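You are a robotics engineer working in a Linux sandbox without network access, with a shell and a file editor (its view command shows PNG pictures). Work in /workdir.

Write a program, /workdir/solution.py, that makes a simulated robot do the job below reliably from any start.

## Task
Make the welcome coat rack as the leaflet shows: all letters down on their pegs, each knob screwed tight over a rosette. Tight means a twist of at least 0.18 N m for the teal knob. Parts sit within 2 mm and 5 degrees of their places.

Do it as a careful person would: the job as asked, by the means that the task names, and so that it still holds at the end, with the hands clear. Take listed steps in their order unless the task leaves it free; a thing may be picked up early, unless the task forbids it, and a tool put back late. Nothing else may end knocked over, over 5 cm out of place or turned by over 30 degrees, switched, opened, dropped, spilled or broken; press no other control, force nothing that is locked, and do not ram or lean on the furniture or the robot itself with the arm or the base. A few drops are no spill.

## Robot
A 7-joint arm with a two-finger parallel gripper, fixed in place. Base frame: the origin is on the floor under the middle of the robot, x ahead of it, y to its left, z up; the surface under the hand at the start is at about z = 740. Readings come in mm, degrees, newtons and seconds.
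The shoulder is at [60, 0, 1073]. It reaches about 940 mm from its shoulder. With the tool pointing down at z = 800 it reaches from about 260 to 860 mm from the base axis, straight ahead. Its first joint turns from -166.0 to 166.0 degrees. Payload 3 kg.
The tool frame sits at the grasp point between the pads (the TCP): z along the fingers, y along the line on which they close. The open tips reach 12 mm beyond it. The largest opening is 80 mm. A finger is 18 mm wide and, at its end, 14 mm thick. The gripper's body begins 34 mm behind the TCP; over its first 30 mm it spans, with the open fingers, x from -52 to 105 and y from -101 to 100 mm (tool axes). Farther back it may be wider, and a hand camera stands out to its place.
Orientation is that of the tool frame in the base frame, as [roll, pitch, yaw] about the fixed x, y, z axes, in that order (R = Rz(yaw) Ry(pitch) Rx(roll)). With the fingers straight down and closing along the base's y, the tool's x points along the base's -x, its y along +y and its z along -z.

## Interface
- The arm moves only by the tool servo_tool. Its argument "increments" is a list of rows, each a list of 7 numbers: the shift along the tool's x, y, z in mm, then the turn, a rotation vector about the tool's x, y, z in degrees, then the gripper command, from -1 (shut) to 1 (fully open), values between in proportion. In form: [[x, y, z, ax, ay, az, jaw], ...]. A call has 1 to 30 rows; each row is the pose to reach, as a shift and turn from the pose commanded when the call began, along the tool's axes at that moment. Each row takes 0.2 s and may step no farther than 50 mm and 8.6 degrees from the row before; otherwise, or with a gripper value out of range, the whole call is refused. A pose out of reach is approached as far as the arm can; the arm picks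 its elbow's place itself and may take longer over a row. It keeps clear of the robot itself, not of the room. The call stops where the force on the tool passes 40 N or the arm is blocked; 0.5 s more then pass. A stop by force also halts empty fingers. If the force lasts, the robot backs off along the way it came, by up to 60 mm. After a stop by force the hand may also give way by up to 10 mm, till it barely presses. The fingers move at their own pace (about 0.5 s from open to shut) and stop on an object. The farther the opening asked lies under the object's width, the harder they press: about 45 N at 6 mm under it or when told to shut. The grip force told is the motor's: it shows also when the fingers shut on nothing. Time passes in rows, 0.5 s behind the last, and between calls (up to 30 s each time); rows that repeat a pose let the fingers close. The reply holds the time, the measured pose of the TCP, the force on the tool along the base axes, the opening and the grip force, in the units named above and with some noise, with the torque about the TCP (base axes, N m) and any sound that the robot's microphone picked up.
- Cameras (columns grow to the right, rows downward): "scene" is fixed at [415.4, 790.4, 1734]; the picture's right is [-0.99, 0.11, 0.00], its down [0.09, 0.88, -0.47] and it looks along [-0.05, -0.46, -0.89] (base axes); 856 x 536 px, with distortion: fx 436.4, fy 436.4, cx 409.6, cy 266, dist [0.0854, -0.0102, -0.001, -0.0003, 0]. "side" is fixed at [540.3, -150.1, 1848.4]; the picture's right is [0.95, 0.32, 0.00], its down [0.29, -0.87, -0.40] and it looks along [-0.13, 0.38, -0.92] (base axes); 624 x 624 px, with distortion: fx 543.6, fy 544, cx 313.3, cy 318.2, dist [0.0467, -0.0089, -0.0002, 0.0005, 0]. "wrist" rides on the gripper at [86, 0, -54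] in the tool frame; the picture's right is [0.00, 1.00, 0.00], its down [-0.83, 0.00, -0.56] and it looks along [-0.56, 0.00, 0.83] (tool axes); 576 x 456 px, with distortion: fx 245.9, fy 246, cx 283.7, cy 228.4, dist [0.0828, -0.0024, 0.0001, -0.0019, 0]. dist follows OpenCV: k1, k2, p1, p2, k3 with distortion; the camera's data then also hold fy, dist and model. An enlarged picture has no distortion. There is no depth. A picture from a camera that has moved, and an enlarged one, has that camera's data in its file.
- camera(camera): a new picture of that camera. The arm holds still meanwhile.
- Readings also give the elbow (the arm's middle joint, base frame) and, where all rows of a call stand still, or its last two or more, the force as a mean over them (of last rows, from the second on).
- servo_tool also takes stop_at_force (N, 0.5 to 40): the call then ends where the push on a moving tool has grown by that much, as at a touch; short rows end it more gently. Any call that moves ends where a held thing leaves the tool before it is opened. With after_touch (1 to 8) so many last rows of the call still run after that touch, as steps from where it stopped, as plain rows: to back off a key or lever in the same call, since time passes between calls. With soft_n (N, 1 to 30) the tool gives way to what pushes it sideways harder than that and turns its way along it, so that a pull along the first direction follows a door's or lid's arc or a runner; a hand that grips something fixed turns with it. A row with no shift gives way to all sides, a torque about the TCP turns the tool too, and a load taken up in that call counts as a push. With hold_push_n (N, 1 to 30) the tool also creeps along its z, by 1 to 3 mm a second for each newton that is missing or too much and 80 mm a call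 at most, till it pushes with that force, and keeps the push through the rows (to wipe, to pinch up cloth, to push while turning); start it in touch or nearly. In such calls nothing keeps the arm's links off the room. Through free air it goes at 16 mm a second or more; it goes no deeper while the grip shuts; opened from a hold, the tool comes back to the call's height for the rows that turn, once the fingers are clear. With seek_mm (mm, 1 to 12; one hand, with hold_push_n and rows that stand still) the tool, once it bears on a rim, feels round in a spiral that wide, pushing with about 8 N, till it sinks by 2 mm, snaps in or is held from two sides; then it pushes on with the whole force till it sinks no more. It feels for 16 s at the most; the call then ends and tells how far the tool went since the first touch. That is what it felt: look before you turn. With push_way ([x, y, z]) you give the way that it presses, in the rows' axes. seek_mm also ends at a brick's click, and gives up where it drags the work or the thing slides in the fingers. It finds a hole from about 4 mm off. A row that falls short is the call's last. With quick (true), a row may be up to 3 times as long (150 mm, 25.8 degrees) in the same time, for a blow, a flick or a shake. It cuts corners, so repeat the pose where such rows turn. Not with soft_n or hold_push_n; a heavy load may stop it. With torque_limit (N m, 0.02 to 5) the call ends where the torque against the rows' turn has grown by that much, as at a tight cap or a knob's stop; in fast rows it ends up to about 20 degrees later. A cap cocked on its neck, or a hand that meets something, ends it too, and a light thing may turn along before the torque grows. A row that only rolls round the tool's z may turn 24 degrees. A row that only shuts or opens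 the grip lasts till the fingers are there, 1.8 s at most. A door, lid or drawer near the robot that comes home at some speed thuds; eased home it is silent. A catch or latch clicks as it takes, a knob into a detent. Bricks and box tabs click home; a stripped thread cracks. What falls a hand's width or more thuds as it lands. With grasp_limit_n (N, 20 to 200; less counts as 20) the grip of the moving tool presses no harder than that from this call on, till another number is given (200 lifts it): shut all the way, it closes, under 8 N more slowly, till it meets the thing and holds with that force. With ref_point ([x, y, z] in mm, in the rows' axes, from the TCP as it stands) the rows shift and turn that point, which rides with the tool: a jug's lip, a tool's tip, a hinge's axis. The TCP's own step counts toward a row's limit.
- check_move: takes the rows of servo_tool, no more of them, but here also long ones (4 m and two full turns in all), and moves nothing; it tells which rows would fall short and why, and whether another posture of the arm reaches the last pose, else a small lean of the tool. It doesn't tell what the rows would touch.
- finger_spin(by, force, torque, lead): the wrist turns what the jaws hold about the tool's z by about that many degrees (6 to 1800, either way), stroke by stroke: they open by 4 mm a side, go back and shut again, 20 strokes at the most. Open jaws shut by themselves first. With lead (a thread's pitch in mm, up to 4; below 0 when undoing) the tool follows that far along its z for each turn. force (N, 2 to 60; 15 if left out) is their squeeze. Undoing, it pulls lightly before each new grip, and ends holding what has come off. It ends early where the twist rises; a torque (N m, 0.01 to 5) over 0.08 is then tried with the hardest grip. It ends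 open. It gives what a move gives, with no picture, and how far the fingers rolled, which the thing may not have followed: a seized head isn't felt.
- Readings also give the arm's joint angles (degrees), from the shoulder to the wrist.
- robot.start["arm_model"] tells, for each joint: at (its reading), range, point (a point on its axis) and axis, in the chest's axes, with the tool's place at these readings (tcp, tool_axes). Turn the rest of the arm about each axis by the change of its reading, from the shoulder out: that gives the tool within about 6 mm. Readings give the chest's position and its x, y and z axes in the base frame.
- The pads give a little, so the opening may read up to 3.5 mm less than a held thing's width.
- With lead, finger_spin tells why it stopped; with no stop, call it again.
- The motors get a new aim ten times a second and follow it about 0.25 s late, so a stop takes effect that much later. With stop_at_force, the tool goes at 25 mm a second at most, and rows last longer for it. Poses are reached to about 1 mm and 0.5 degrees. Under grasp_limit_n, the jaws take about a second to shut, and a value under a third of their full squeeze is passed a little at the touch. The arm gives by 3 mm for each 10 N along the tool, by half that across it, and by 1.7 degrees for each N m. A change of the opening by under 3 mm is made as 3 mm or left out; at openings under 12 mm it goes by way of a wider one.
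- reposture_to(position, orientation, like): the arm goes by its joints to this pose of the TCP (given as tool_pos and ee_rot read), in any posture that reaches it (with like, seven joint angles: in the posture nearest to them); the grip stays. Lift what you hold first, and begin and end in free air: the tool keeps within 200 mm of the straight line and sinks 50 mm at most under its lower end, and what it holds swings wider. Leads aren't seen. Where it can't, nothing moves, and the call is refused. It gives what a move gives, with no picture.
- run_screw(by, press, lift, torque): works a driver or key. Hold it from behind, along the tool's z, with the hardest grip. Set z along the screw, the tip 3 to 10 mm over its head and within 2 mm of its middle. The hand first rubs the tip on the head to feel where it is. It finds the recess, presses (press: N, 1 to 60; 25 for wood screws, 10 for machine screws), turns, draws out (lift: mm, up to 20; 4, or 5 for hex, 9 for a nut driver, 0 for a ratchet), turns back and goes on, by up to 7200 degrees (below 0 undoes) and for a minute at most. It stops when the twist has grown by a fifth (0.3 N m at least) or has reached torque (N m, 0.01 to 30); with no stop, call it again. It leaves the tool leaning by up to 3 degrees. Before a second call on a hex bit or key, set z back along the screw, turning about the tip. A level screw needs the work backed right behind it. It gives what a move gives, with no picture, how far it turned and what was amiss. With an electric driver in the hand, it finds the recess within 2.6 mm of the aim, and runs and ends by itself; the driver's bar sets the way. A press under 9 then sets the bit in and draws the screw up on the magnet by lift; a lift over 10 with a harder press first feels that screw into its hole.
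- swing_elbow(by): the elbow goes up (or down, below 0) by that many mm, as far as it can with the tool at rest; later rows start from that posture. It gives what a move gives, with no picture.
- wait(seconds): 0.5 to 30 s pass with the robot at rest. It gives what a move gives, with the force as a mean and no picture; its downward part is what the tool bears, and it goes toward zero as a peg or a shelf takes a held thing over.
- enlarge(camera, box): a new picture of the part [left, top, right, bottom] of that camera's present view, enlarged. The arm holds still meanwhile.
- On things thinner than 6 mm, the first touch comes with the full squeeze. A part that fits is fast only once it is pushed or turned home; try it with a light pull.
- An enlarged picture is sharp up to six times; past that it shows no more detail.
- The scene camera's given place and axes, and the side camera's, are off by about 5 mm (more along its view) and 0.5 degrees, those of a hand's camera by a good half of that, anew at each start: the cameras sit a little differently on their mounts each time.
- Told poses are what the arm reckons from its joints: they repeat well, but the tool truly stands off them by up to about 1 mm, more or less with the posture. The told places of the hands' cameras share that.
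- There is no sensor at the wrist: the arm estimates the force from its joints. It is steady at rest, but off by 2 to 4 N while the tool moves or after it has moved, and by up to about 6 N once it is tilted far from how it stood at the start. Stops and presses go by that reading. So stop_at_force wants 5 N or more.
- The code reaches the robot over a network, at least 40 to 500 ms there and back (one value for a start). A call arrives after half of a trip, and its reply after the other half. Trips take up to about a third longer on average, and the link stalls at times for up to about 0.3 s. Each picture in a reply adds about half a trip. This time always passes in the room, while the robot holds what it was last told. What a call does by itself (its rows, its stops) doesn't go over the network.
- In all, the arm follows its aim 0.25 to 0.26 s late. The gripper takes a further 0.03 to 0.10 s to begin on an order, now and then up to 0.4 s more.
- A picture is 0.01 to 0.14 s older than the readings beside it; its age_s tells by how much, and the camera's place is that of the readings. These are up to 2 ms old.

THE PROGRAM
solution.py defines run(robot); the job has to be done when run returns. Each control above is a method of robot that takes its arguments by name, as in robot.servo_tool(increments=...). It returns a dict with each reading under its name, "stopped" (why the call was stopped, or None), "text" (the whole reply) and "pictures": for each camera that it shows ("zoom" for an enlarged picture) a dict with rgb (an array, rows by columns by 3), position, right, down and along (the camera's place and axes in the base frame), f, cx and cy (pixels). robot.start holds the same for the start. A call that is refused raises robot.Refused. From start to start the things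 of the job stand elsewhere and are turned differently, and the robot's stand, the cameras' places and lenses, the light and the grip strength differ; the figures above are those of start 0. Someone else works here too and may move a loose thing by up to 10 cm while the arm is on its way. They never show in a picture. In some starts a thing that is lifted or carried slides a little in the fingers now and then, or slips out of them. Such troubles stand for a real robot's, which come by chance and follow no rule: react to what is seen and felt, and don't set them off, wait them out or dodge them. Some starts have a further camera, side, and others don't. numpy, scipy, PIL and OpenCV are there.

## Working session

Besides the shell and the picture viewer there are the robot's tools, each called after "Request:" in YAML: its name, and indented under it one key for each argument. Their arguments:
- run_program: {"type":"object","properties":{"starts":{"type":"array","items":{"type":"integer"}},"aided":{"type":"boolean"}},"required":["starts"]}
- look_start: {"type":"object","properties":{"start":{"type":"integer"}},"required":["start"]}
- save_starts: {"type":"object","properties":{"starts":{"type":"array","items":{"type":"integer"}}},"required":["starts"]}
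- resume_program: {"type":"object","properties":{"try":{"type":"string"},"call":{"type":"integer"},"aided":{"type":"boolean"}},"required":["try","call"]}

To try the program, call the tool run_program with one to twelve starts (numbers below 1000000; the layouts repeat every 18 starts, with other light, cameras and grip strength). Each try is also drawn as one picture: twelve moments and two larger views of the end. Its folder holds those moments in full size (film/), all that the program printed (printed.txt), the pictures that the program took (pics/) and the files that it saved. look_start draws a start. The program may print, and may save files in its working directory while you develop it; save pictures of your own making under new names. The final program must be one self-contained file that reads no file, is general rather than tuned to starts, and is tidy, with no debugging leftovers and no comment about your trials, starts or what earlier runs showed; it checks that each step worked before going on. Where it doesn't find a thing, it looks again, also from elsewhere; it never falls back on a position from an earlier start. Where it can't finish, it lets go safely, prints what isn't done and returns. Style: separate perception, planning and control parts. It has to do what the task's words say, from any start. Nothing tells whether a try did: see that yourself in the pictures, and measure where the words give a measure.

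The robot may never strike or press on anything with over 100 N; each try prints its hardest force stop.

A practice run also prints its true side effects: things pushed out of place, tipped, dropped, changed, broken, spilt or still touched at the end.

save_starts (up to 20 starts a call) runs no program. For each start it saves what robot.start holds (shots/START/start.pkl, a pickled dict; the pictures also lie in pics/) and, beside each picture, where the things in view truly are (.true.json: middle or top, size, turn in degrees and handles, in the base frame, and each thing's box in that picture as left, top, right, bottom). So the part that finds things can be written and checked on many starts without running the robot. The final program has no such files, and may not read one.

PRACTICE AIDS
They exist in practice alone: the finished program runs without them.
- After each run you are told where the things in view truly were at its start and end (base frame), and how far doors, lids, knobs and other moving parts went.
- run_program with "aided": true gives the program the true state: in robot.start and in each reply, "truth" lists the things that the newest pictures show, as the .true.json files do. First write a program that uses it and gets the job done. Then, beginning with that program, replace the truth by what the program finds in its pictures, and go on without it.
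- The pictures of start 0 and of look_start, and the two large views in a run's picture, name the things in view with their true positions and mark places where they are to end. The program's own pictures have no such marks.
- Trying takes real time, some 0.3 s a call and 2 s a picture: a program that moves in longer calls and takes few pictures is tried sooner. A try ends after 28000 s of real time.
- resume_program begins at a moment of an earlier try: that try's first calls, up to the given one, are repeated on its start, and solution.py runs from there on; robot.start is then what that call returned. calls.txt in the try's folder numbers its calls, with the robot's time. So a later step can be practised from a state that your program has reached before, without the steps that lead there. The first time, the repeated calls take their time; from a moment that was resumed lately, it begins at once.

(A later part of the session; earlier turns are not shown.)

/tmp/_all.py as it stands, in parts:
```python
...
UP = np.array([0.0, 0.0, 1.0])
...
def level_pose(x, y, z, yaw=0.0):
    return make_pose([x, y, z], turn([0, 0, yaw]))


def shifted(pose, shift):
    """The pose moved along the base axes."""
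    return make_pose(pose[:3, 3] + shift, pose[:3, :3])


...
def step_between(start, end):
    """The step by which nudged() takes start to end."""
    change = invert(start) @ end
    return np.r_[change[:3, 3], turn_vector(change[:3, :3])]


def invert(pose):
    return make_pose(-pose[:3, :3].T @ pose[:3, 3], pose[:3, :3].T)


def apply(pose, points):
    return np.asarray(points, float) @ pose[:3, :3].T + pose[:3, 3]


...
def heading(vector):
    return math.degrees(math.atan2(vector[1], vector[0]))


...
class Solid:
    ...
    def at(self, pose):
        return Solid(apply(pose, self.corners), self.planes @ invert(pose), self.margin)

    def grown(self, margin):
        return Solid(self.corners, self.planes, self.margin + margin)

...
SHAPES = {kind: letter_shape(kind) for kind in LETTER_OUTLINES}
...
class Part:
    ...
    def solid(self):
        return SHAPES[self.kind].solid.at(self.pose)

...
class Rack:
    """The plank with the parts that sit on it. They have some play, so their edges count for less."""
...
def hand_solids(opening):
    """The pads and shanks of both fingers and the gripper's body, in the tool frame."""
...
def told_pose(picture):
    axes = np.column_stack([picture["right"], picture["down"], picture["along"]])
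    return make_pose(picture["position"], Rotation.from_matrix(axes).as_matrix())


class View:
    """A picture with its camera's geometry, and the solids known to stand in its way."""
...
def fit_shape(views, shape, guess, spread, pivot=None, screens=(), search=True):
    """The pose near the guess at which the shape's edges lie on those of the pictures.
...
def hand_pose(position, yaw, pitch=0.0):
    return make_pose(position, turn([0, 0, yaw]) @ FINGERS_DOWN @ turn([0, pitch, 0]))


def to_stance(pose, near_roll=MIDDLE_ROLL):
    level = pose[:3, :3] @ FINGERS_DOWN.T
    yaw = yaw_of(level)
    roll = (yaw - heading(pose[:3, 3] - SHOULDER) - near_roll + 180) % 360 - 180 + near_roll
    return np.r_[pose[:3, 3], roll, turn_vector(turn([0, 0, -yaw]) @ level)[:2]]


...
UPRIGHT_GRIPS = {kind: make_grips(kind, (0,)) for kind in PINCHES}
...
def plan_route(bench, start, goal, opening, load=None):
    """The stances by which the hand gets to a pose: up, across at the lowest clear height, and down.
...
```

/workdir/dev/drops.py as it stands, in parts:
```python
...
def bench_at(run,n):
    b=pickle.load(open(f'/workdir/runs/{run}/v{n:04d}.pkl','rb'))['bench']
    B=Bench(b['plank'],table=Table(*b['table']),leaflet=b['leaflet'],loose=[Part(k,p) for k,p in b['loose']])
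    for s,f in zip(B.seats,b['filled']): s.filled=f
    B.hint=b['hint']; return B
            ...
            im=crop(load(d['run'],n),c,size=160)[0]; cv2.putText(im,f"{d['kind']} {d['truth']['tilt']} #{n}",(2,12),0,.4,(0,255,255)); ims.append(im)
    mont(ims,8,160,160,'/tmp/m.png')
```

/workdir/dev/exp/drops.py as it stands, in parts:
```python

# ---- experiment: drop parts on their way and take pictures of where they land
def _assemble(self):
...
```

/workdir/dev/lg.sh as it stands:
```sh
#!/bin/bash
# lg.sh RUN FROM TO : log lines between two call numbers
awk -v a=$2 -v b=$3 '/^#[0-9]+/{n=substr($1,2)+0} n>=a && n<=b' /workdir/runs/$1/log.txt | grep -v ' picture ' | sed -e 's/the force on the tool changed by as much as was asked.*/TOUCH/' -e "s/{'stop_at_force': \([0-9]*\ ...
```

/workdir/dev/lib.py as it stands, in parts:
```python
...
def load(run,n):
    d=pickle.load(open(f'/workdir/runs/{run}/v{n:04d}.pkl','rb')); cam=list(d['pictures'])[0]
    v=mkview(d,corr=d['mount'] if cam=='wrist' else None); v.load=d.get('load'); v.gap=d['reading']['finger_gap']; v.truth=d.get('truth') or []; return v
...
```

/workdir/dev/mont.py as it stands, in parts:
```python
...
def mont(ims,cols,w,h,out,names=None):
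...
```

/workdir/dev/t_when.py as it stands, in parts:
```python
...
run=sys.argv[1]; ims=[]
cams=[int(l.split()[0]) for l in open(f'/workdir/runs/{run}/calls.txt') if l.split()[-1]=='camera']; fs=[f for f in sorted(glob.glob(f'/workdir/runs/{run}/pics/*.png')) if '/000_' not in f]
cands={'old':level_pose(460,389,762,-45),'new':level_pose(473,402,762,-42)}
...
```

```bash
cd /workdir && awk '/>> fill O/{f=1} /fill M/{f=0} f' runs/027_start107/log.txt | grep -v picture | sed -e 's/, / /g; s/ servo / /' | cut -c1-150 | head -22
```

```text
>> fill O (56.5 35.0 0.0)
>> approach 
#114 t205.8 n10  [151.2 509.5 819.8] [179.9 -0.2 -166.4] F [-0.2 -0.8 -0.1] gap 68.0 j [92 21 -11 133 10 26 59]
#115 t206.8 n2  [152.4 510.1 797.0] [-179.7 -0.1 -166.4] F [-2.0 0.8 -1.6] gap 68.0 j [91 25 -10 132 10 24 59]
   fit O 0.91/195 [ 0.56  1.16 -0.02  0.01 -0.04  0.05] at [152.12 511.64 740.41]
   fit O 0.71/194 [ 0.85  0.98  0.    0.02 -0.03  1.17] at [152.13 511.65 740.43]
   fit O 0.68/195 [  1.07   0.73   0.     0.01  -0.03 -14.02] at [152.12 511.65 740.43]
   fit O 0.59/194 [  1.17   0.44   0.02   0.02  -0.02 -17.85] at [152.08 511.62 740.44]
   fit O 0.38/194 [  1.26  -0.02  -0.01   0.03  -0.01 -11.23] at [152.22 511.59 740.41]
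   fit O 0.36/191 [ 1.27 -0.4  -0.02  0.03 -0.   -6.43] at [152.28 511.64 740.41]
   fit O 0.33/191 [ 1.18 -0.76 -0.02  0.03 -0.    1.78] at [152.31 511.71 740.4 ]
   fit O 0.37/195 [ 0.94 -1.03 -0.02  0.03 -0.    8.28] at [152.31 511.7  740.4 ]
   fit O 0.45/195 [ 0.67 -1.23 -0.03  0.03 -0.   15.96] at [152.28 511.72 740.4 ]
   fit O 0.62/193 [ 0.38 -1.27 -0.01  0.02  0.01 16.28] at [152.19 511.67 740.42]
   fit O 0.72/194 [ 0.06 -1.33 -0.01  0.01  0.02 13.61] at [152.16 511.67 740.42]
   fit O 0.75/196 [-0.27 -1.29 -0.01  0.01  0.02  0.8 ] at [152.15 511.67 740.42]
>> carry_out O seat cost 2.4 from [152. 512. 755. 114.   0.  -0.] to [525. 375. 777.  96.   1.   0.] width 55.2
#117 t208.3 n2  [152.0 512.0 785.5] [-179.7 -0.1 -166.4] F [-0.7 0.4 0.3] gap 68.0 j [90 27 -9 132 11 22 58]
#118 t210.7 n9 {'stop_at_force': 10.0} [152.3 512.3 755.8] [179.9 -0.3 -166.4] F [-0.8 1.1 0.4] gap 68.0 j [88 31 -7 130 12 19 57]
#119 t212.1 n3  [152.3 512.2 755.9] [179.9 -0.3 -166.4] F [-0.8 1.1 0.5] gap 54.5 j [88 31 -7 130 12 19 57]
#120 t213.7 n5  [151.4 511.5 797.6] [179.9 -0.3 -166.4] F [-0.6 -0.9 -0.4] gap 54.5 j [90 25 -9 132 10 23 59]
>> thread_on 
```

```bash
cd /workdir && dev/lg.sh 027_start107 120 128 150 | head -14; cd dev; python3 - <<'E'
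from drops import *
b=bench_at('027_start107',116); b.loose=[p for p in b.loose if p.kind!='O']
inv=invert(b.plank)
for yawO in (0,):
  g=[g for g in UPRIGHT_GRIPS['O']]
  start=to_stance(hand_pose([151.4,511.5,797.6],-166.4))
  for grip in g:
    for tw in (0,180):
      goal=shifted(b.plank@level_pose(56.5,35,0,tw)@grip.pose,23.3*UP)
      if abs(to_stance(goal)[3]-96)<3 and grip.cost<1e-9 and abs(heading(grip.pose[:3,0]))in(0,180):
        r=plan_route(b,start,goal,56.5,Part('O',invert(grip.pose)))
        print([ (*apply(inv,s[:3]).round(),round(s[3])) for s in r])
E
```

```text
#120 t213.7 n5  [151.4 511.5 797.6] [179.9 -0.3 -166.4] F [-0.6 -0.9 -0.4] gap 54.5 j [90 25 -9 132 10 23 59]
>> thread_on 
#121 t215.0 n2  [151.4 511.4 800.5] [179.9 -0.3 -166.4] F [-0.6 -0.4 -0.7] gap 54.5 j [90 24 -9 132 10 24 59]
#122 t216.4 n4  [192.9 482.8 802.1] [179.8 -0.3 -171.6] F [-0.6 -0.9 -1.0] gap 54.5 j [87 22 -10 136 11 22 58]
#123 t220.1 n16  [435.3 280.8 801.7] [-179.6 0.1 133.2] F [-1.1 0.6 0.7] gap 54.5 j [67 21 -26 141 26 22 65]
#124 t222.1 n7  [524.7 375.1 801.8] [-179.7 -0.3 134.6] F [-1.2 0.8 1.1] gap 54.5 j [64 36 -25 115 26 35 67]
   fit O 0.89/189 [-0.42  0.89 -0.01  0.14 -0.19 -0.05] at [524.99 375.15 786.32]
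   fit plank 0.99/177 [ 0.02  0.05 -0.18  0.03  0.01  0.05] at [459.8  390.   762.43]
#126 t223.3 n2  [524.8 375.2 795.5] [-179.7 -0.3 135.2] F [-1.5 -0.3 -0.4] gap 54.5 j [63 37 -24 115 26 34 66]
#127 t224.5 n3  [523.8 374.5 795.7] [-179.7 -0.2 135.1] F [-0.6 -0.1 0.2] gap 54.5 j [63 37 -24 115 26 34 66]
#128 t225.7 n3  [523.8 374.5 795.8] [179.8 -0.1 134.6] F [-1.6 0.1 -1.0] gap 54.5 j [64 36 -24 115 26 33 67]
[(np.float64(-304.0), np.float64(-133.0), np.float64(37.0), 114), (np.float64(-255.0), np.float64(-124.0), np.float64(37.0), 114), (np.float64(59.0), np.float64(-95.0), np.float64(37.0), 96), (np.float64(57.0), np.float64(35.0), np.float64(38.0), 96)]
[(np.float64(-304.0), np.float64(-133.0), np.float64(37.0), 114), (np.float64(-255.0), np.float64(-124.0), np.float64(37.0), 114), (np.float64(59.0), np.float64(-95.0), np.float64(37.0), 96), (np.float64(57.0), np.float64(35.0), np.float64(38.0), 96)]
```

```bash
cd /workdir/dev && cat > t_o.py <<'E'
from drops import *
import json
from PIL import Image
run='026_start107'
cams=[int(l.split()[0]) for l in open(f'/workdir/runs/{run}/calls.txt') if l.split()[-1]=='camera']; fs=[f for f in sorted(glob.glob(f'/workdir/runs/{run}/pics/*.png')) if '/000_' not in f]
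ref=load('027_start107',125); d=pickle.load(open('/workdir/runs/027_start107/v0125.pkl','rb')); told=invert(ref.tool)@told_pose(d['pictures']['wrist'])
ims=[cv2.resize(ref.rgb[150:456,120:460,::-1],None,fx=1.25,fy=1.25)]
for n in (136,140):
    f=fs[cams.index(n)][:-4]; p=json.load(open(f+'.json')); p['rgb']=np.array(Image.open(f+'.png').convert('RGB'))
    tool=told_pose(p)@invert(told); v=View(p,tool@d['mount'],[b.grown(1.5).at(tool) for b in hand_solids(59)])
    ft=fit_shape([v],SHAPES['O'],tool@ref.load[1],3*np.array([2,.5,2,.5,4,.5]),tool)
    print(n,tool[:3,3],ft.support,step_between(tool,ft.pose@invert(ref.load[1])),'lowest',Part('O',ft.pose).solid.corners[:,2].min())
    ims.append(cv2.resize(p['rgb'][150:456,120:460,::-1],None,fx=1.25,fy=1.25))
mont(ims,3,425,382,'/tmp/m.png')
E
python3 t_o.py
```

```text
136 [524.29 375.72 800.31] 0.9421052631578948 [-1.32  0.82 10.18  0.57  1.3   0.12] lowest 773.665979838361
140 [153.07 510.13 796.44] 0.9157894736842105 [-1.37  0.81 10.18  0.25  1.44  0.2 ] lowest 769.9540514286373
```

View /tmp/m.png

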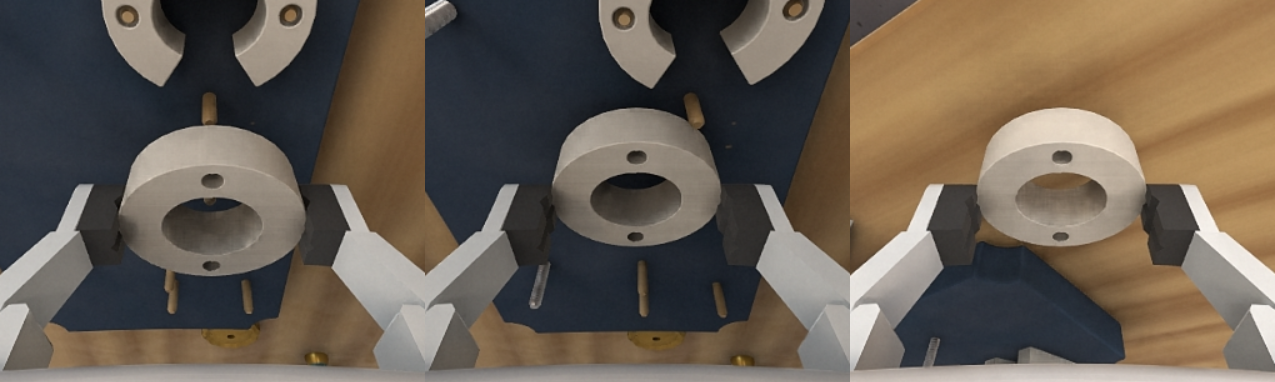

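```bash
cd /workdir/dev && sed -n '298,328p' ../runs/026_start101/calls.txt | awk '{printf "%s:%s ", $1,$2}'; echo; cat > t_k.py <<'E'
from drops import *
import json
from PIL import Image
run='026_start101'
cams=[int(l.split()[0]) for l in open(f'/workdir/runs/{run}/calls.txt') if l.split()[-1]=='camera']; fs=[f for f in sorted(glob.glob(f'/workdir/runs/{run}/pics/*.png')) if '/000_' not in f]
c=[f for f in sorted(glob.glob('/workdir/runs/027_start101/v*.pkl')) if (lambda d:d['load'] and d['load'][0]=='knob')(pickle.load(open(f,'rb')))][-1]
n0=int(c[-8:-4]); ref=load('027_start101',n0); d=pickle.load(open(c,'rb')); told=invert(ref.tool)@told_pose(d['pictures']['wrist']); b=bench_at('027_start101',n0)
ims=[]
for n in (305,316,323):
    f=fs[cams.index(n)][:-4]; p=json.load(open(f+'.json')); p['rgb']=np.array(Image.open(f+'.png').convert('RGB'))
    tool=told_pose(p)@invert(told); v=View(p,tool@d['mount'],[x.grown(1.5).at(tool) for x in hand_solids(39)])
    for slip in (1,3):
        ft=fit_shape([v],SHAPES['knob'],tool@ref.load[1],slip*np.array([2,.5,2,.5,4,.5]),tool)
        print(n,tool[:3,3],slip,round(ft.support,2),step_between(tool,ft.pose@invert(ref.load[1])),'foot',ft.pose[:3,3],'tilt',round(Part('knob',ft.pose).tilt,1))
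    pl=fit_shape([v],Rack([s for s in b.seats if s.filled]),b.plank,np.array([2,2,1.5,.2,.2,.4]),screens=[Part('knob',ft.pose).solid.grown(2)]); print('   plank',round(pl.support,2),apply(pl.pose,[145,-41,0]))
    ims.append(cv2.resize(p['rgb'][150:456,120:460,::-1],None,fx=1.25,fy=1.25))
mont(ims,3,425,382,'/tmp/m.png')
E
python3 t_k.py
```

```text
298:947.0 299:948.5 300:951.2 301:952.8 302:954.7 303:956.0 304:957.4 305:957.8 306:959.2 307:962.3 308:964.5 309:966.0 310:967.9 311:970.3 312:972.9 313:979.7 314:980.8 315:982.6 316:983.0 317:984.5 318:987.1 319:988.8 320:990.6 321:992.0 322:995.6 323:996.0 324:997.8 325:999.2 326:1001.7 327:1053.8 328:1055.1 
305 [747.55 -94.03 809.19] 1 0.4 [  3.43   0.32   2.14   0.12 -12.04   0.01] foot [756.58 -79.13 786.64] tilt 30.0
305 [747.55 -94.03 809.19] 3 0.65 [  1.47   0.13   3.98   0.1  -22.37  -0.35] foot [754.17 -83.06 781.93] tilt 19.7
   plank 1.0 [496.78 -59.77 762.36]
316 [747.2  -90.17 809.96] 1 0.43 [-1.22  0.94  1.67  0.48  1.42 -0.02] foot [746.71 -89.51 781.44] tilt 1.5
316 [747.2  -90.17 809.96] 3 0.57 [17.61  0.73 -6.49  5.72 -3.21 -0.02] foot [ 746.38 -106.38  789.76] tilt 6.7
   plank 0.95 [493.15 -57.51 759.85]
323 [496.92 -60.03 829.63] 1 0.9 [-0.09  0.06  1.7  -0.09  0.14  0.03] foot [497.19 -59.99 801.08] tilt 0.4
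323 [496.92 -60.03 829.63] 3 0.91 [-0.1   0.06  1.7  -0.11  0.14  0.23] foot [497.2  -59.98 801.07] tilt 0.4
   plank 0.97 [496.87 -60.69 762.26]
```

View /tmp/m.png

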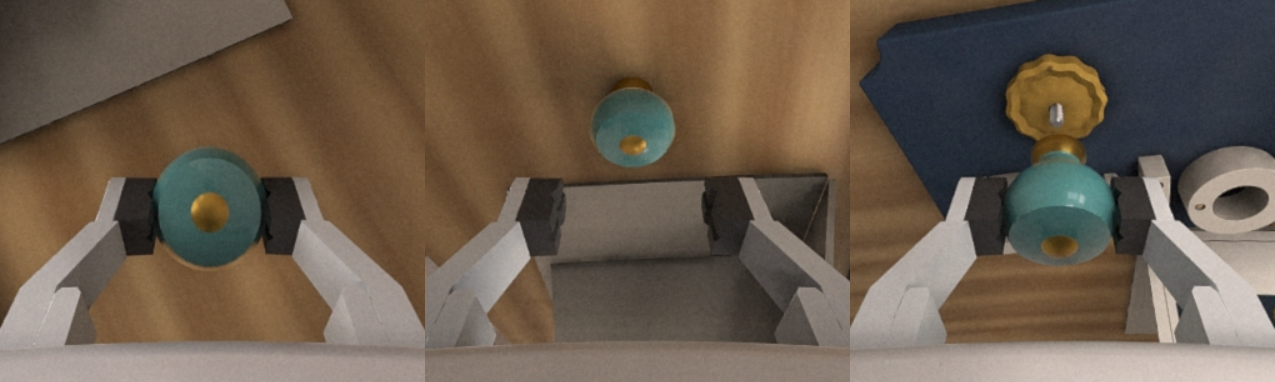

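```bash
cd /workdir && wc -l src/*.py && cat build.sh && cat src/d_planning.py
```

```text
  179 src/a_geometry.py
  288 src/b_shapes.py
  420 src/c_perception.py
  458 src/d_planning.py
  110 src/e_control.py
  432 src/f_job.py
 1887 total
#!/bin/bash
# build.sh [final | dev [EXTRA...] | exp FILE]
cd /workdir
case "$1" in
 final) cat src/*.py > solution.py;;
 exp) cat src/[a-e]_*.py $2 dev/shim.py > solution.py;;
 *) cat src/*.py dev/shim.py "${@:2}" > solution.py;;
esac
python3 -m py_compile solution.py && wc -l solution.py


# ======================================================================================
# Planning: which part, which grip, which way
# ======================================================================================

# ---- the arm's reach
#
# A stance is a pose of the hand as [x, y, z, roll, tilt x, tilt y]. Roll is the heading of the tool's x
# against the direction from the shoulder, so that a line between stances never winds up the wrist.

SHOULDER = np.array([60.0, 0.0, 1073.0])
FINGERS_DOWN = turn([180, 0, 0])
MIDDLE_ROLL = 225.0
ROLL_RANGE = 165.0
FOREARM = turn([0, 33, 0])[:, 0]
UPPER_ARM_LENGTH, FOREARM_LENGTH = 326.6, 392.8
WRIST_REACH = 715.0
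NEAREST_REACH = 250.0


def hand_pose(position, yaw, pitch=0.0):
    return make_pose(position, turn([0, 0, yaw]) @ FINGERS_DOWN @ turn([0, pitch, 0]))


def to_stance(pose, near_roll=MIDDLE_ROLL):
    level = pose[:3, :3] @ FINGERS_DOWN.T
    yaw = yaw_of(level)
    roll = (yaw - heading(pose[:3, 3] - SHOULDER) - near_roll + 180) % 360 - 180 + near_roll
    return np.r_[pose[:3, 3], roll, turn_vector(turn([0, 0, -yaw]) @ level)[:2]]


def to_pose(stance):
    yaw = heading(stance[:3] - SHOULDER) + stance[3]
    return make_pose(stance[:3], turn([0, 0, yaw]) @ turn([*stance[4:], 0]) @ FINGERS_DOWN)


def stance_from(start, pose):
    """The stance of a pose; close to the start's roll it keeps to the start's winding."""
    stance = to_stance(pose, start[3])
    return stance if abs(stance[3] - start[3]) < 25 else to_stance(pose)


def row_count(start, end, pace):
    """How many rows a line between stances takes, at pace mm a row and a matching rate of turn."""
    change = end - start
    swing = heading(end[:3] - SHOULDER) - heading(start[:3] - SHOULDER)
    turning = math.hypot(abs(change[3]) + abs((swing + 180) % 360 - 180), *change[4:])
    return max(math.ceil(np.linalg.norm(change[:3]) / pace), math.ceil(turning / 7.0), 1)


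def glide(start, end, pace):
    return [to_pose(stance) for stance in np.linspace(start, end, row_count(start, end, pace) + 1)[1:]]


def wrist_frame(pose):
    """The tool frame turned about its z, so that its x points the way the forearm does."""
    down = pose[:3, 2]
    forearm = turn([0, 0, heading(pose[:3, 3] - 207 * down - SHOULDER)]) @ FOREARM
    out = unit(forearm - (forearm @ down) * down)
    return make_pose(pose[:3, 3], np.column_stack([out, np.cross(down, out), down]))


def spare_reach(pose):
    """By how many mm the pose lies inside the arm's reach. Close by, the wrist's bend limits the tilt."""
    wrist = apply(wrist_frame(pose), [-88, 0, -207]) - SHOULDER
    stretch = np.linalg.norm(wrist)
    kink = (FOREARM_LENGTH ** 2 + stretch ** 2 - UPPER_ARM_LENGTH ** 2) / (2 * FOREARM_LENGTH * stretch)
    forearm_dip = angle_between(wrist, UP) - 78 + math.degrees(math.acos(min(kink, 1.0)))
    tool_dip = math.degrees(math.atan2(-pose[2, 2], pose[:2, 2] @ unit(wrist[:2])))
    return min(WRIST_REACH - stretch, np.linalg.norm(pose[:2, 3] - SHOULDER[:2]) - NEAREST_REACH,
               4 * (tool_dip - forearm_dip + 25))


def spare_roll(pose):
    """By how many degrees the last joint stays inside its range."""
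    roll, twist = to_stance(pose)[3], -heading(pose[:3, 0] @ wrist_frame(pose)[:3, :3])
    return ROLL_RANGE - abs(roll + (twist - roll + 180) % 360 - 180 - MIDDLE_ROLL)


# ---- grips

LOOK_HEIGHT = 42.0

# Where on a part the pads close (x, y), along which heading, and on what width; the best first.
PINCHES = {
    "W": [(-21.75, 0, 90, 56), (21.75, 0, 90, 56), (0, 22, 0, 71.6)],
    "E": [(-4, 0, 90, 56), (-11, 0, 90, 56), (9, 0, 90, 56), (-3.5, 0, 0, 34.2),
          (-0.55, -20, 0, 40.1), (-0.55, 20, 0, 40.1)],
    "L": [(-11, 0, 90, 56), (-0.3, -21, 0, 37), (-12.2, 14, 0, 13.2)],
    "C": [(0, 0, across, 55.5) for across in (90, 80, 100, 70, 110, 60, 120, 50, 130)],
    "O": [(0, 0, across, 55.2) for across in sorted(range(0, 180, 10), key=lambda a: abs(a - 90))],
    "M": [(-22, 0, 90, 56), (22, 0, 90, 56), (0, 0, 0, 60.1), (0, -18, 0, 60.1), (0, 18, 0, 60.1)],
    "rosette": [(0, 0, across, 47.1) for across in range(15, 180, 30)],
    "knob": [(0, 0, across, 36.1) for across in range(0, 180, 10)],
}
PITCHES = (0, 12, -12, 22, -22, 30, 36, 42, 47)
STEEP_PITCHES = (-30, -36, 51)
SIDE_PITCHES = (90, -90, -127, -128)
UNDERSIDE_PITCHES = (180, 160, -160)


@dataclass(eq=False)
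class Grip:
    """The tool's pose in a part's frame, the width between the pads there, and how wide they open.
    resting is how the part lies on the table when it is put down with this grip."""
    pose: np.ndarray
    width: float
    opening: float
    cost: float
    resting: np.ndarray = field(default_factory=lambda: np.eye(4))
    hooks: bool = False

    def fits(self, gap):
        """Whether shut fingers that read this gap hold the part as meant."""
        return -4.5 < gap - self.width < 2.5


def make_grips(kind, pitches, tight=False):
    """The grips at these pitches. Those for tight places are shallower and open less; those from the
    side or from below put the part down on its side or upside down."""
    shape, grips = SHAPES[kind], []
    for (rank, (x, y, across, width)), side, pitch in itertools.product(
            enumerate(PINCHES[kind]), (-90, 90), pitches):
        lean = math.radians(abs(pitch))
        height = 2.3 + 0.28 * shape.height * tight + (FINGERTIP - 5) * abs(math.cos(lean)) + 9 * math.sin(lean)
        height = 22.5 + 3 * tight if kind == "knob" else height if abs(pitch) < 90 else shape.height - height
        grip = Grip(hand_pose([x, y, height], across + side, pitch) @ make_pose([0, 0, -5]), width,
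                    min(width + (7 if tight else 12), 80.0),
                    abs(pitch) / 8 + 3 * tight + (0 if kind in ROUND_KINDS else 0.4 * rank))
        if abs(pitch) >= 90:
            grip.resting[:3, :3] = turn(-90 * round(pitch / 90) * grip.pose[:3, 1])
            grip.resting[2, 3] = -apply(grip.resting, shape.corners)[:, 2].min()
            grip.cost += apply(grip.resting, shape.bulk)[:, 2].mean() / 4
        grips.append(grip)
    return grips


def catching_spots(kind, pull):
    """Where a fingertip's corner can drag a flat part along pull: in a hole or behind an inner wall,
    with so much of the part ahead of it that it does not tip."""
    slab, solid = SHAPES[kind].pieces[0], SHAPES[kind].solid
    beside = (slab.points + 4.5 * slab.out)[::3]
    inner = beside[(solid.distance(at_height(beside, 1)) < 0) & ~slab.covers(beside)]
    spots = np.vstack([LETTER_HOLES.get(kind, (0, 0)), inner])
    return spots[slab.covers(spots + 6.5 * pull) & (solid.distance(at_height(spots + 14 * pull, 1)) < 0)]


def make_hooks(kind, pull):
    """The grips that set the lowest corner of one open fingertip in a catching spot."""
    top, grips = SHAPES[kind].height, []
    for yaw, pitch, lean in itertools.product((-20, -10, 0, 10, 20), (27, 35, 43), (-15, -8, 8, 15)):
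        pose = nudged(hand_pose([0, 0, top - 1], heading(-pull) + yaw, pitch), [0, 0, 0, lean, 0, 0])
        pose = pose @ make_pose([9, -math.copysign(54, lean), -FINGERTIP])
        for x, y in catching_spots(kind, pull):
            off_centre = abs(x * pull[1] - y * pull[0])
            cost = 12 + pitch / 16 + abs(yaw) / 20 + off_centre / 10
            grips.append(Grip(shifted(pose, [x, y, 0]), 80.0, 80.0, cost, hooks=True))
    return grips


UPRIGHT_GRIPS = {kind: make_grips(kind, (0,)) for kind in PINCHES}
PITCHED_GRIPS = {kind: make_grips(kind, PITCHES) for kind in PINCHES}
RIGHTING_GRIPS = {kind: [grip for tight in (False, True) for grip in make_grips(kind, PITCHES + STEEP_PITCHES, tight)]
                  for kind in PINCHES}
SIDE_GRIPS = {kind: make_grips(kind, SIDE_PITCHES) for kind in PINCHES}
UNDERSIDE_GRIPS = {kind: make_grips(kind, UNDERSIDE_PITCHES) for kind in PINCHES}


@functools.lru_cache(maxsize=None)
def hand_cluster(opening):
    return Cluster(hand_solids(opening) + HAND_FITTINGS)


def clearance(obstacles, hand, pose):
    return min(obstacles.clearance(hand, pose), obstacles.clearance(WRIST, wrist_frame(pose)))


def backed_off(pose, distance):
    """The tool pose raised in such a way that the pads stay in their planes."""
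    closing = pose[:3, 1]
    return shifted(pose, distance * unit(UP - closing[2] * closing))


def awkwardness(obstacles, pose, opening, spare=0.0):
    """The cost of taking hold or letting go at a tool pose: infinite if the hand can't, with spare
    mm of room left over."""
    hand, reach = hand_cluster(opening), spare_reach(pose) - 4 * spare
    if reach < 0 or (roll := spare_roll(pose) - 2 * spare) < 0:
        return math.inf
    if apply(pose, hand.corners)[:, 2].min() < TABLE_HEIGHT + min(spare, 0):
        return math.inf
    room = min(clearance(obstacles, hand, backed_off(pose, rise)) for rise in (0, LOOK_HEIGHT)) - spare
    if room < 0:
        return math.inf
    return max(0, 8 - room) / 3 + max(0, 20 - reach) / 6 + max(0, 40 - roll) / 20


# ---- the work place

@dataclass
class Bench:
    """All that is known of the work place."""
    plank: np.ndarray = None
    steps: list = field(default_factory=leaflet_steps)
    table: Table = None
    leaflet: np.ndarray = None
    loose: list = field(default_factory=list)

    @property
    def seats(self):
        return [seat for step in self.steps for seat in step]

    @property
    def hub(self):
        """A point before the plank, where the hand has room to turn."""
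        return apply(self.plank, [0, -80, 0])

    def seat_pose(self, seat):
        return self.plank @ make_pose(seat.place)

    def seated_solids(self, beside=None):
        """The parts on the plank; given a seat, only those on other pins."""
        return [SHAPES[seat.kind].solid.at(self.seat_pose(seat)) for seat in self.seats
                if seat.filled and not (beside and seat.place[:2] == beside.place[:2])]

    def loose_solids(self, but=None):
        return [part.solid for part in self.loose if part is not but]

    def fixtures(self):
        """All but the loose parts that can block a view."""
        return [LEAFLET.at(self.leaflet).grown(8), PLANK.solid.at(self.plank), *self.seated_solids()]

    def strays(self):
        """The loose parts that do not stand level on the table."""
        return [part for part in self.loose if part.tilt > 5 or part.pose[2, 3] > TABLE_HEIGHT + 5]

    def crowded_parts(self):
        """The loose parts that lie so close to something that they may be leaning on it."""
        return [part for part in self.loose
                if self.obstacles(but=part).clearance(Cluster([part.solid]), np.eye(4)) < 8]

    def obstacles(self, but=None):
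        """What the hand has to keep off, with the walls at the table's right and far edges."""
        right, far = self.table.half
        walls = [box_corners((right + 14, right + 400), (-far - 100, far), (0, 1000)),
                 box_corners((-right, right), (far + 5, far + 400), (0, 1000))]
        pins = [pin.at(self.plank) for pin in PIN_SOLIDS]
        return Cluster([PLANK.solid.at(self.plank).grown(1), LEAFLET.at(self.leaflet).grown(4), *pins,
                        *self.seated_solids(), *(solid.grown(1.5) for solid in self.loose_solids(but)),
                        *(Solid.around(wall).at(self.table.frame) for wall in walls)])


# ---- choosing a transfer

@dataclass
class Transfer:
    """A part is taken with a grip and brought to a goal: its seat, or a better spot on the table."""
    part: Part
    grip: Grip
    goal: np.ndarray
    cost: float
    seat: Seat = None

    @property
    def pick_pose(self):
        return self.part.pose @ self.grip.pose


def cheapest(transfers):
    return min((transfer for transfer in transfers if transfer and transfer.cost < math.inf),
               key=lambda transfer: transfer.cost, default=None)


class Planner:
    """Chooses the transfers that lead to filling one seat."""

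    def __init__(self, bench, seat):
        self.bench, self.seat = bench, seat
        self.endings = {}
        self.tried_poses = []

    def plan(self, roll):
        """The next transfer for a hand at this roll: a stray to the seat or the table, else a part to
        the seat, else to a better spot, else a neighbour out of its way. None if there is none."""
        self.endings = self.find_endings()
        parts, strays = [part for part in self.bench.loose if part.kind == self.seat.kind], self.bench.strays()
        return (cheapest(self.direct(part, part.pose, roll) for part in strays if part in parts)
                or cheapest(self.rescue(part) for part in strays)
                or cheapest(self.direct(part, part.pose, roll) for part in parts)
                or cheapest(option for part in parts for option in (self.regrip(part), self.drag(part)))
                or cheapest(self.clearing(part, other) for part in parts for other in self.bench.loose
                            if 0 < level_distance(part.pose, other.pose) < 160))

    def find_endings(self):
        """For each upright grip, the (cost, goal, roll) of the ways in which it can seat the part."""
        kind, obstacles = self.seat.kind, self.bench.obstacles()
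        endings = collections.defaultdict(list)
        for grip, yaw in itertools.product(UPRIGHT_GRIPS[kind], TWIN_YAWS.get(kind, (0,))):
            goal = self.bench.seat_pose(self.seat) @ level_pose(0, 0, 0, yaw)
            cost = awkwardness(obstacles, shifted(goal @ grip.pose, UP), grip.opening)
            roll = to_stance(goal @ grip.pose)[3]
            if cost < math.inf:
                endings[grip].append((cost + (abs(roll - 180) / 60 if kind in ROUND_KINDS else 0), goal, roll))
        return endings

    def grip_cost(self, obstacles, pose, grip, spare=0.0):
        """The cost of using a grip at a tool pose; it rises with each earlier try close to that pose."""
        cost = awkwardness(obstacles, pose, grip.opening, spare) + grip.cost
        if cost < math.inf:
            changes = [np.abs(step_between(pose, tried)) for tried in self.tried_poses]
            cost += 2 * sum(change[:3].max() < 15 and change[3:].max() < 12 for change in changes)
        return cost

    def direct(self, part, pose, roll=MIDDLE_ROLL, spare=0.0):
        """The cheapest transfer straight to the seat, if the part lies at this pose."""
        obstacles, options = self.bench.obstacles(but=part), []
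        for grip, ways in self.endings.items():
            pick_roll = to_stance(pose @ grip.pose)[3]
            cost = self.grip_cost(obstacles, pose @ grip.pose, grip, spare) + abs(pick_roll - roll) / 120
            options += [Transfer(part, grip, goal, cost + more + abs(end_roll - pick_roll) / 200, self.seat)
                        for more, goal, end_roll in ways]
        return cheapest(options)

    def regrip(self, part):
        return self.relocation(part, PITCHED_GRIPS, lambda goal: self.direct(part, goal, spare=5))

    def clearing(self, part, other):
        return self.relocation(other, PITCHED_GRIPS, lambda goal: level_distance(goal, part.pose) > 170)

    def rescue(self, part):
        """The transfer that stands a stray upright on the table, else one that brings it a step nearer
        to that: onto its side, or out into the open."""
        def open_to(grips):
            return lambda goal: len(self.holds(part, goal, grips)) > 1

        return (self.relocation(part, RIGHTING_GRIPS)
                or self.relocation(part, SIDE_GRIPS, open_to(RIGHTING_GRIPS))
                or self.relocation(part, UNDERSIDE_GRIPS, open_to(SIDE_GRIPS)))

    def holds(self, part, pose, grips):
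        """The (cost, grip) of the grips that can take the part if it lies at this pose, cheapest first."""
        obstacles = self.bench.obstacles(but=part)
        holds = [(self.grip_cost(obstacles, pose @ grip.pose, grip), grip) for grip in grips[part.kind]]
        return sorted((hold for hold in holds if hold[0] < math.inf), key=lambda hold: hold[0])

    def relocation(self, part, grips, suits=None):
        holds = self.holds(part, part.pose, grips)
        return self.put_down(part, holds[:8], suits) if holds else None

    def put_down(self, part, holds, suits=None):
        """The cheapest transfer, with one of the holds, to a free spot on the table that suits."""
        obstacles, best = self.bench.obstacles(but=part), None
        for effort, spot in self.free_spots(part, obstacles):
            if best and effort + holds[0][0] > best.cost:
                break
            option = cheapest([best] + [
                Transfer(part, grip, spot @ grip.resting,
                         effort + cost + awkwardness(obstacles, spot @ grip.resting @ grip.pose, grip.opening, 2))
                for cost, grip in holds])
            if option is not best and (suits is None or suits(option.goal)):
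                best = option
        return best

    def free_spots(self, part, obstacles):
        """The (effort, pose) of clear places on the table for the part, the easiest first."""
        body = Cluster([SHAPES[part.kind].solid])
        toward = unit((self.bench.hub - part.pose[:3, 3]) * [1, 1, 0])
        turns = (0, 30, -30, 60, -60, 90, -90, 135, -135, 180)
        bearings = (0, 25, -25, 50, -50, 85, -85, 125, -125, 180)
        ways = itertools.product((0, 35, 60, 90, 125, 170, 220, 280, 350, 430, 520), bearings, turns)
        for effort, distance, bearing, yaw in sorted(
                (d / 50 + abs(b) / 100 + abs(y) / 45, d, b, y) for d, b, y in ways if d or not b):
            place = part.pose[:3, 3] + distance * turn([0, 0, bearing]) @ toward
            goal = level_pose(*place[:2], self.bench.table.frame[2, 3], yaw_of(part.pose) + yaw)
            if self.bench.table.margin(goal[:3, 3]) > 55 and obstacles.clearance(body, goal) > 15:
                yield effort, goal

    def drag(self, part):
        """The cheapest way to draw a flat part nearer with a fingertip."""
        if part.kind == "knob" or part.tilt > 5:
            return None
        obstacles, body = self.bench.obstacles(but=part), Cluster([SHAPES[part.kind].solid])
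        outward, options = heading(part.pose[:3, 3] - SHOULDER), []
        for bearing in range(-45, 46, 15):
            pull = -turn([0, 0, outward + bearing])[:, 0]
            stroke = 0
            while stroke < 60 and obstacles.clearance(body, shifted(part.pose, (stroke + 10) * pull)) > 0:
                stroke += 10
            goal = shifted(part.pose, stroke * pull)
            if stroke < 20 or self.bench.table.margin(goal[:3, 3]) < 45:
                continue
            for grip in make_hooks(part.kind, pull @ part.pose[:3, :2]):
                cost = self.grip_cost(obstacles, part.pose @ grip.pose, grip) + abs(bearing) / 25 - stroke / 15
                if cost < math.inf:
                    options.append(Transfer(part, grip, goal, cost + awkwardness(obstacles, goal @ grip.pose, 80.0)))
        return cheapest(options)


# ---- choosing viewpoints and routes

def viewpoints(bench, point, roll):
    """Up to three poses from which the hand camera sees a point from sides that lie far apart,
    in the order that suits a hand at this roll."""
    obstacles, outward, options = bench.obstacles(), heading(point - SHOULDER), []
    for angle in range(90, 361, 15):
        poses = (hand_pose([*point[:2], TABLE_HEIGHT + 125], outward + angle, pitch) @ make_pose([back, 0, 0])
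                 for pitch in (0, 15) for back in (0, 30, 60, 90))
        options += itertools.islice((pose for pose in poses if awkwardness(obstacles, pose, 80.0, 6) < math.inf), 1)

    def baseline(poses):
        eyes = [apply(pose, CAMERA_PLACE) for pose in poses]
        return min((np.linalg.norm(a - b) for a, b in itertools.combinations(eyes, 2)), default=0)

    chosen = max(itertools.combinations(options, min(3, len(options))), key=baseline)
    return chosen if roll < MIDDLE_ROLL else chosen[::-1]


def retreats(bench, place):
    """The place itself, and those to which the hand might draw in from it to turn or to cross over."""
    ways = [unit(bench.hub[:2] - place), -bench.leaflet[:2, 1], unit(SHOULDER[:2] - place)]
    return [place] + [place + length * way for way in ways for length in (50, 130, 250)]


def plan_route(bench, start, goal, opening, load=None):
    """The stances by which the hand gets to a pose: up, across at the lowest clear height, and down.
    Near the leaflet or a wall it draws in to turn. A load, in the tool frame, stays over the table."""
    end = stance_from(start, goal)
    hand = Cluster(hand_solids(opening) + HAND_FITTINGS + ([load.solid] if load else []))
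    obstacles = bench.obstacles()

    @functools.lru_cache(maxsize=None)
    def risk(a, b):
        total = 0.0
        for pose in glide(np.array(a), np.array(b), 15) if a != b else []:
            room = clearance(obstacles, hand, pose)
            total += max(0, 10 - room) / 2 + 50 * max(0, -room, -spare_reach(pose))
            if load:
                total += max(0, 70 - bench.table.margin(pose[:3, 3])) / 8
            if total > 500:
                break
        return total

    options = []
    for rise, leave, arrive in itertools.product(
            (0, 15, 35, 60, 110), retreats(bench, start[:2]), retreats(bench, end[:2])):
        height = max(start[2], end[2]) + rise
        stops = [start, np.r_[start[:2], height, start[3:]], np.r_[leave, height, start[3:]],
                 np.r_[arrive, height, end[3:]], np.r_[end[:2], height, end[3:]], end]
        options.append((sum(row_count(a, b, 40) for a, b in zip(stops, stops[1:])) + rise / 4, stops))
    best_cost, best = math.inf, None
    for cost, stops in sorted(options, key=lambda option: option[0]):
        for leg in (0, 4, 1, 3, 2):
            if cost < best_cost:
                cost += risk(tuple(stops[leg]), tuple(stops[leg + 1]))
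        if cost < best_cost:
            best_cost, best = cost, stops
    return [b for a, b in zip(best, best[1:]) if np.abs(b - a).max() > 0.01]
```

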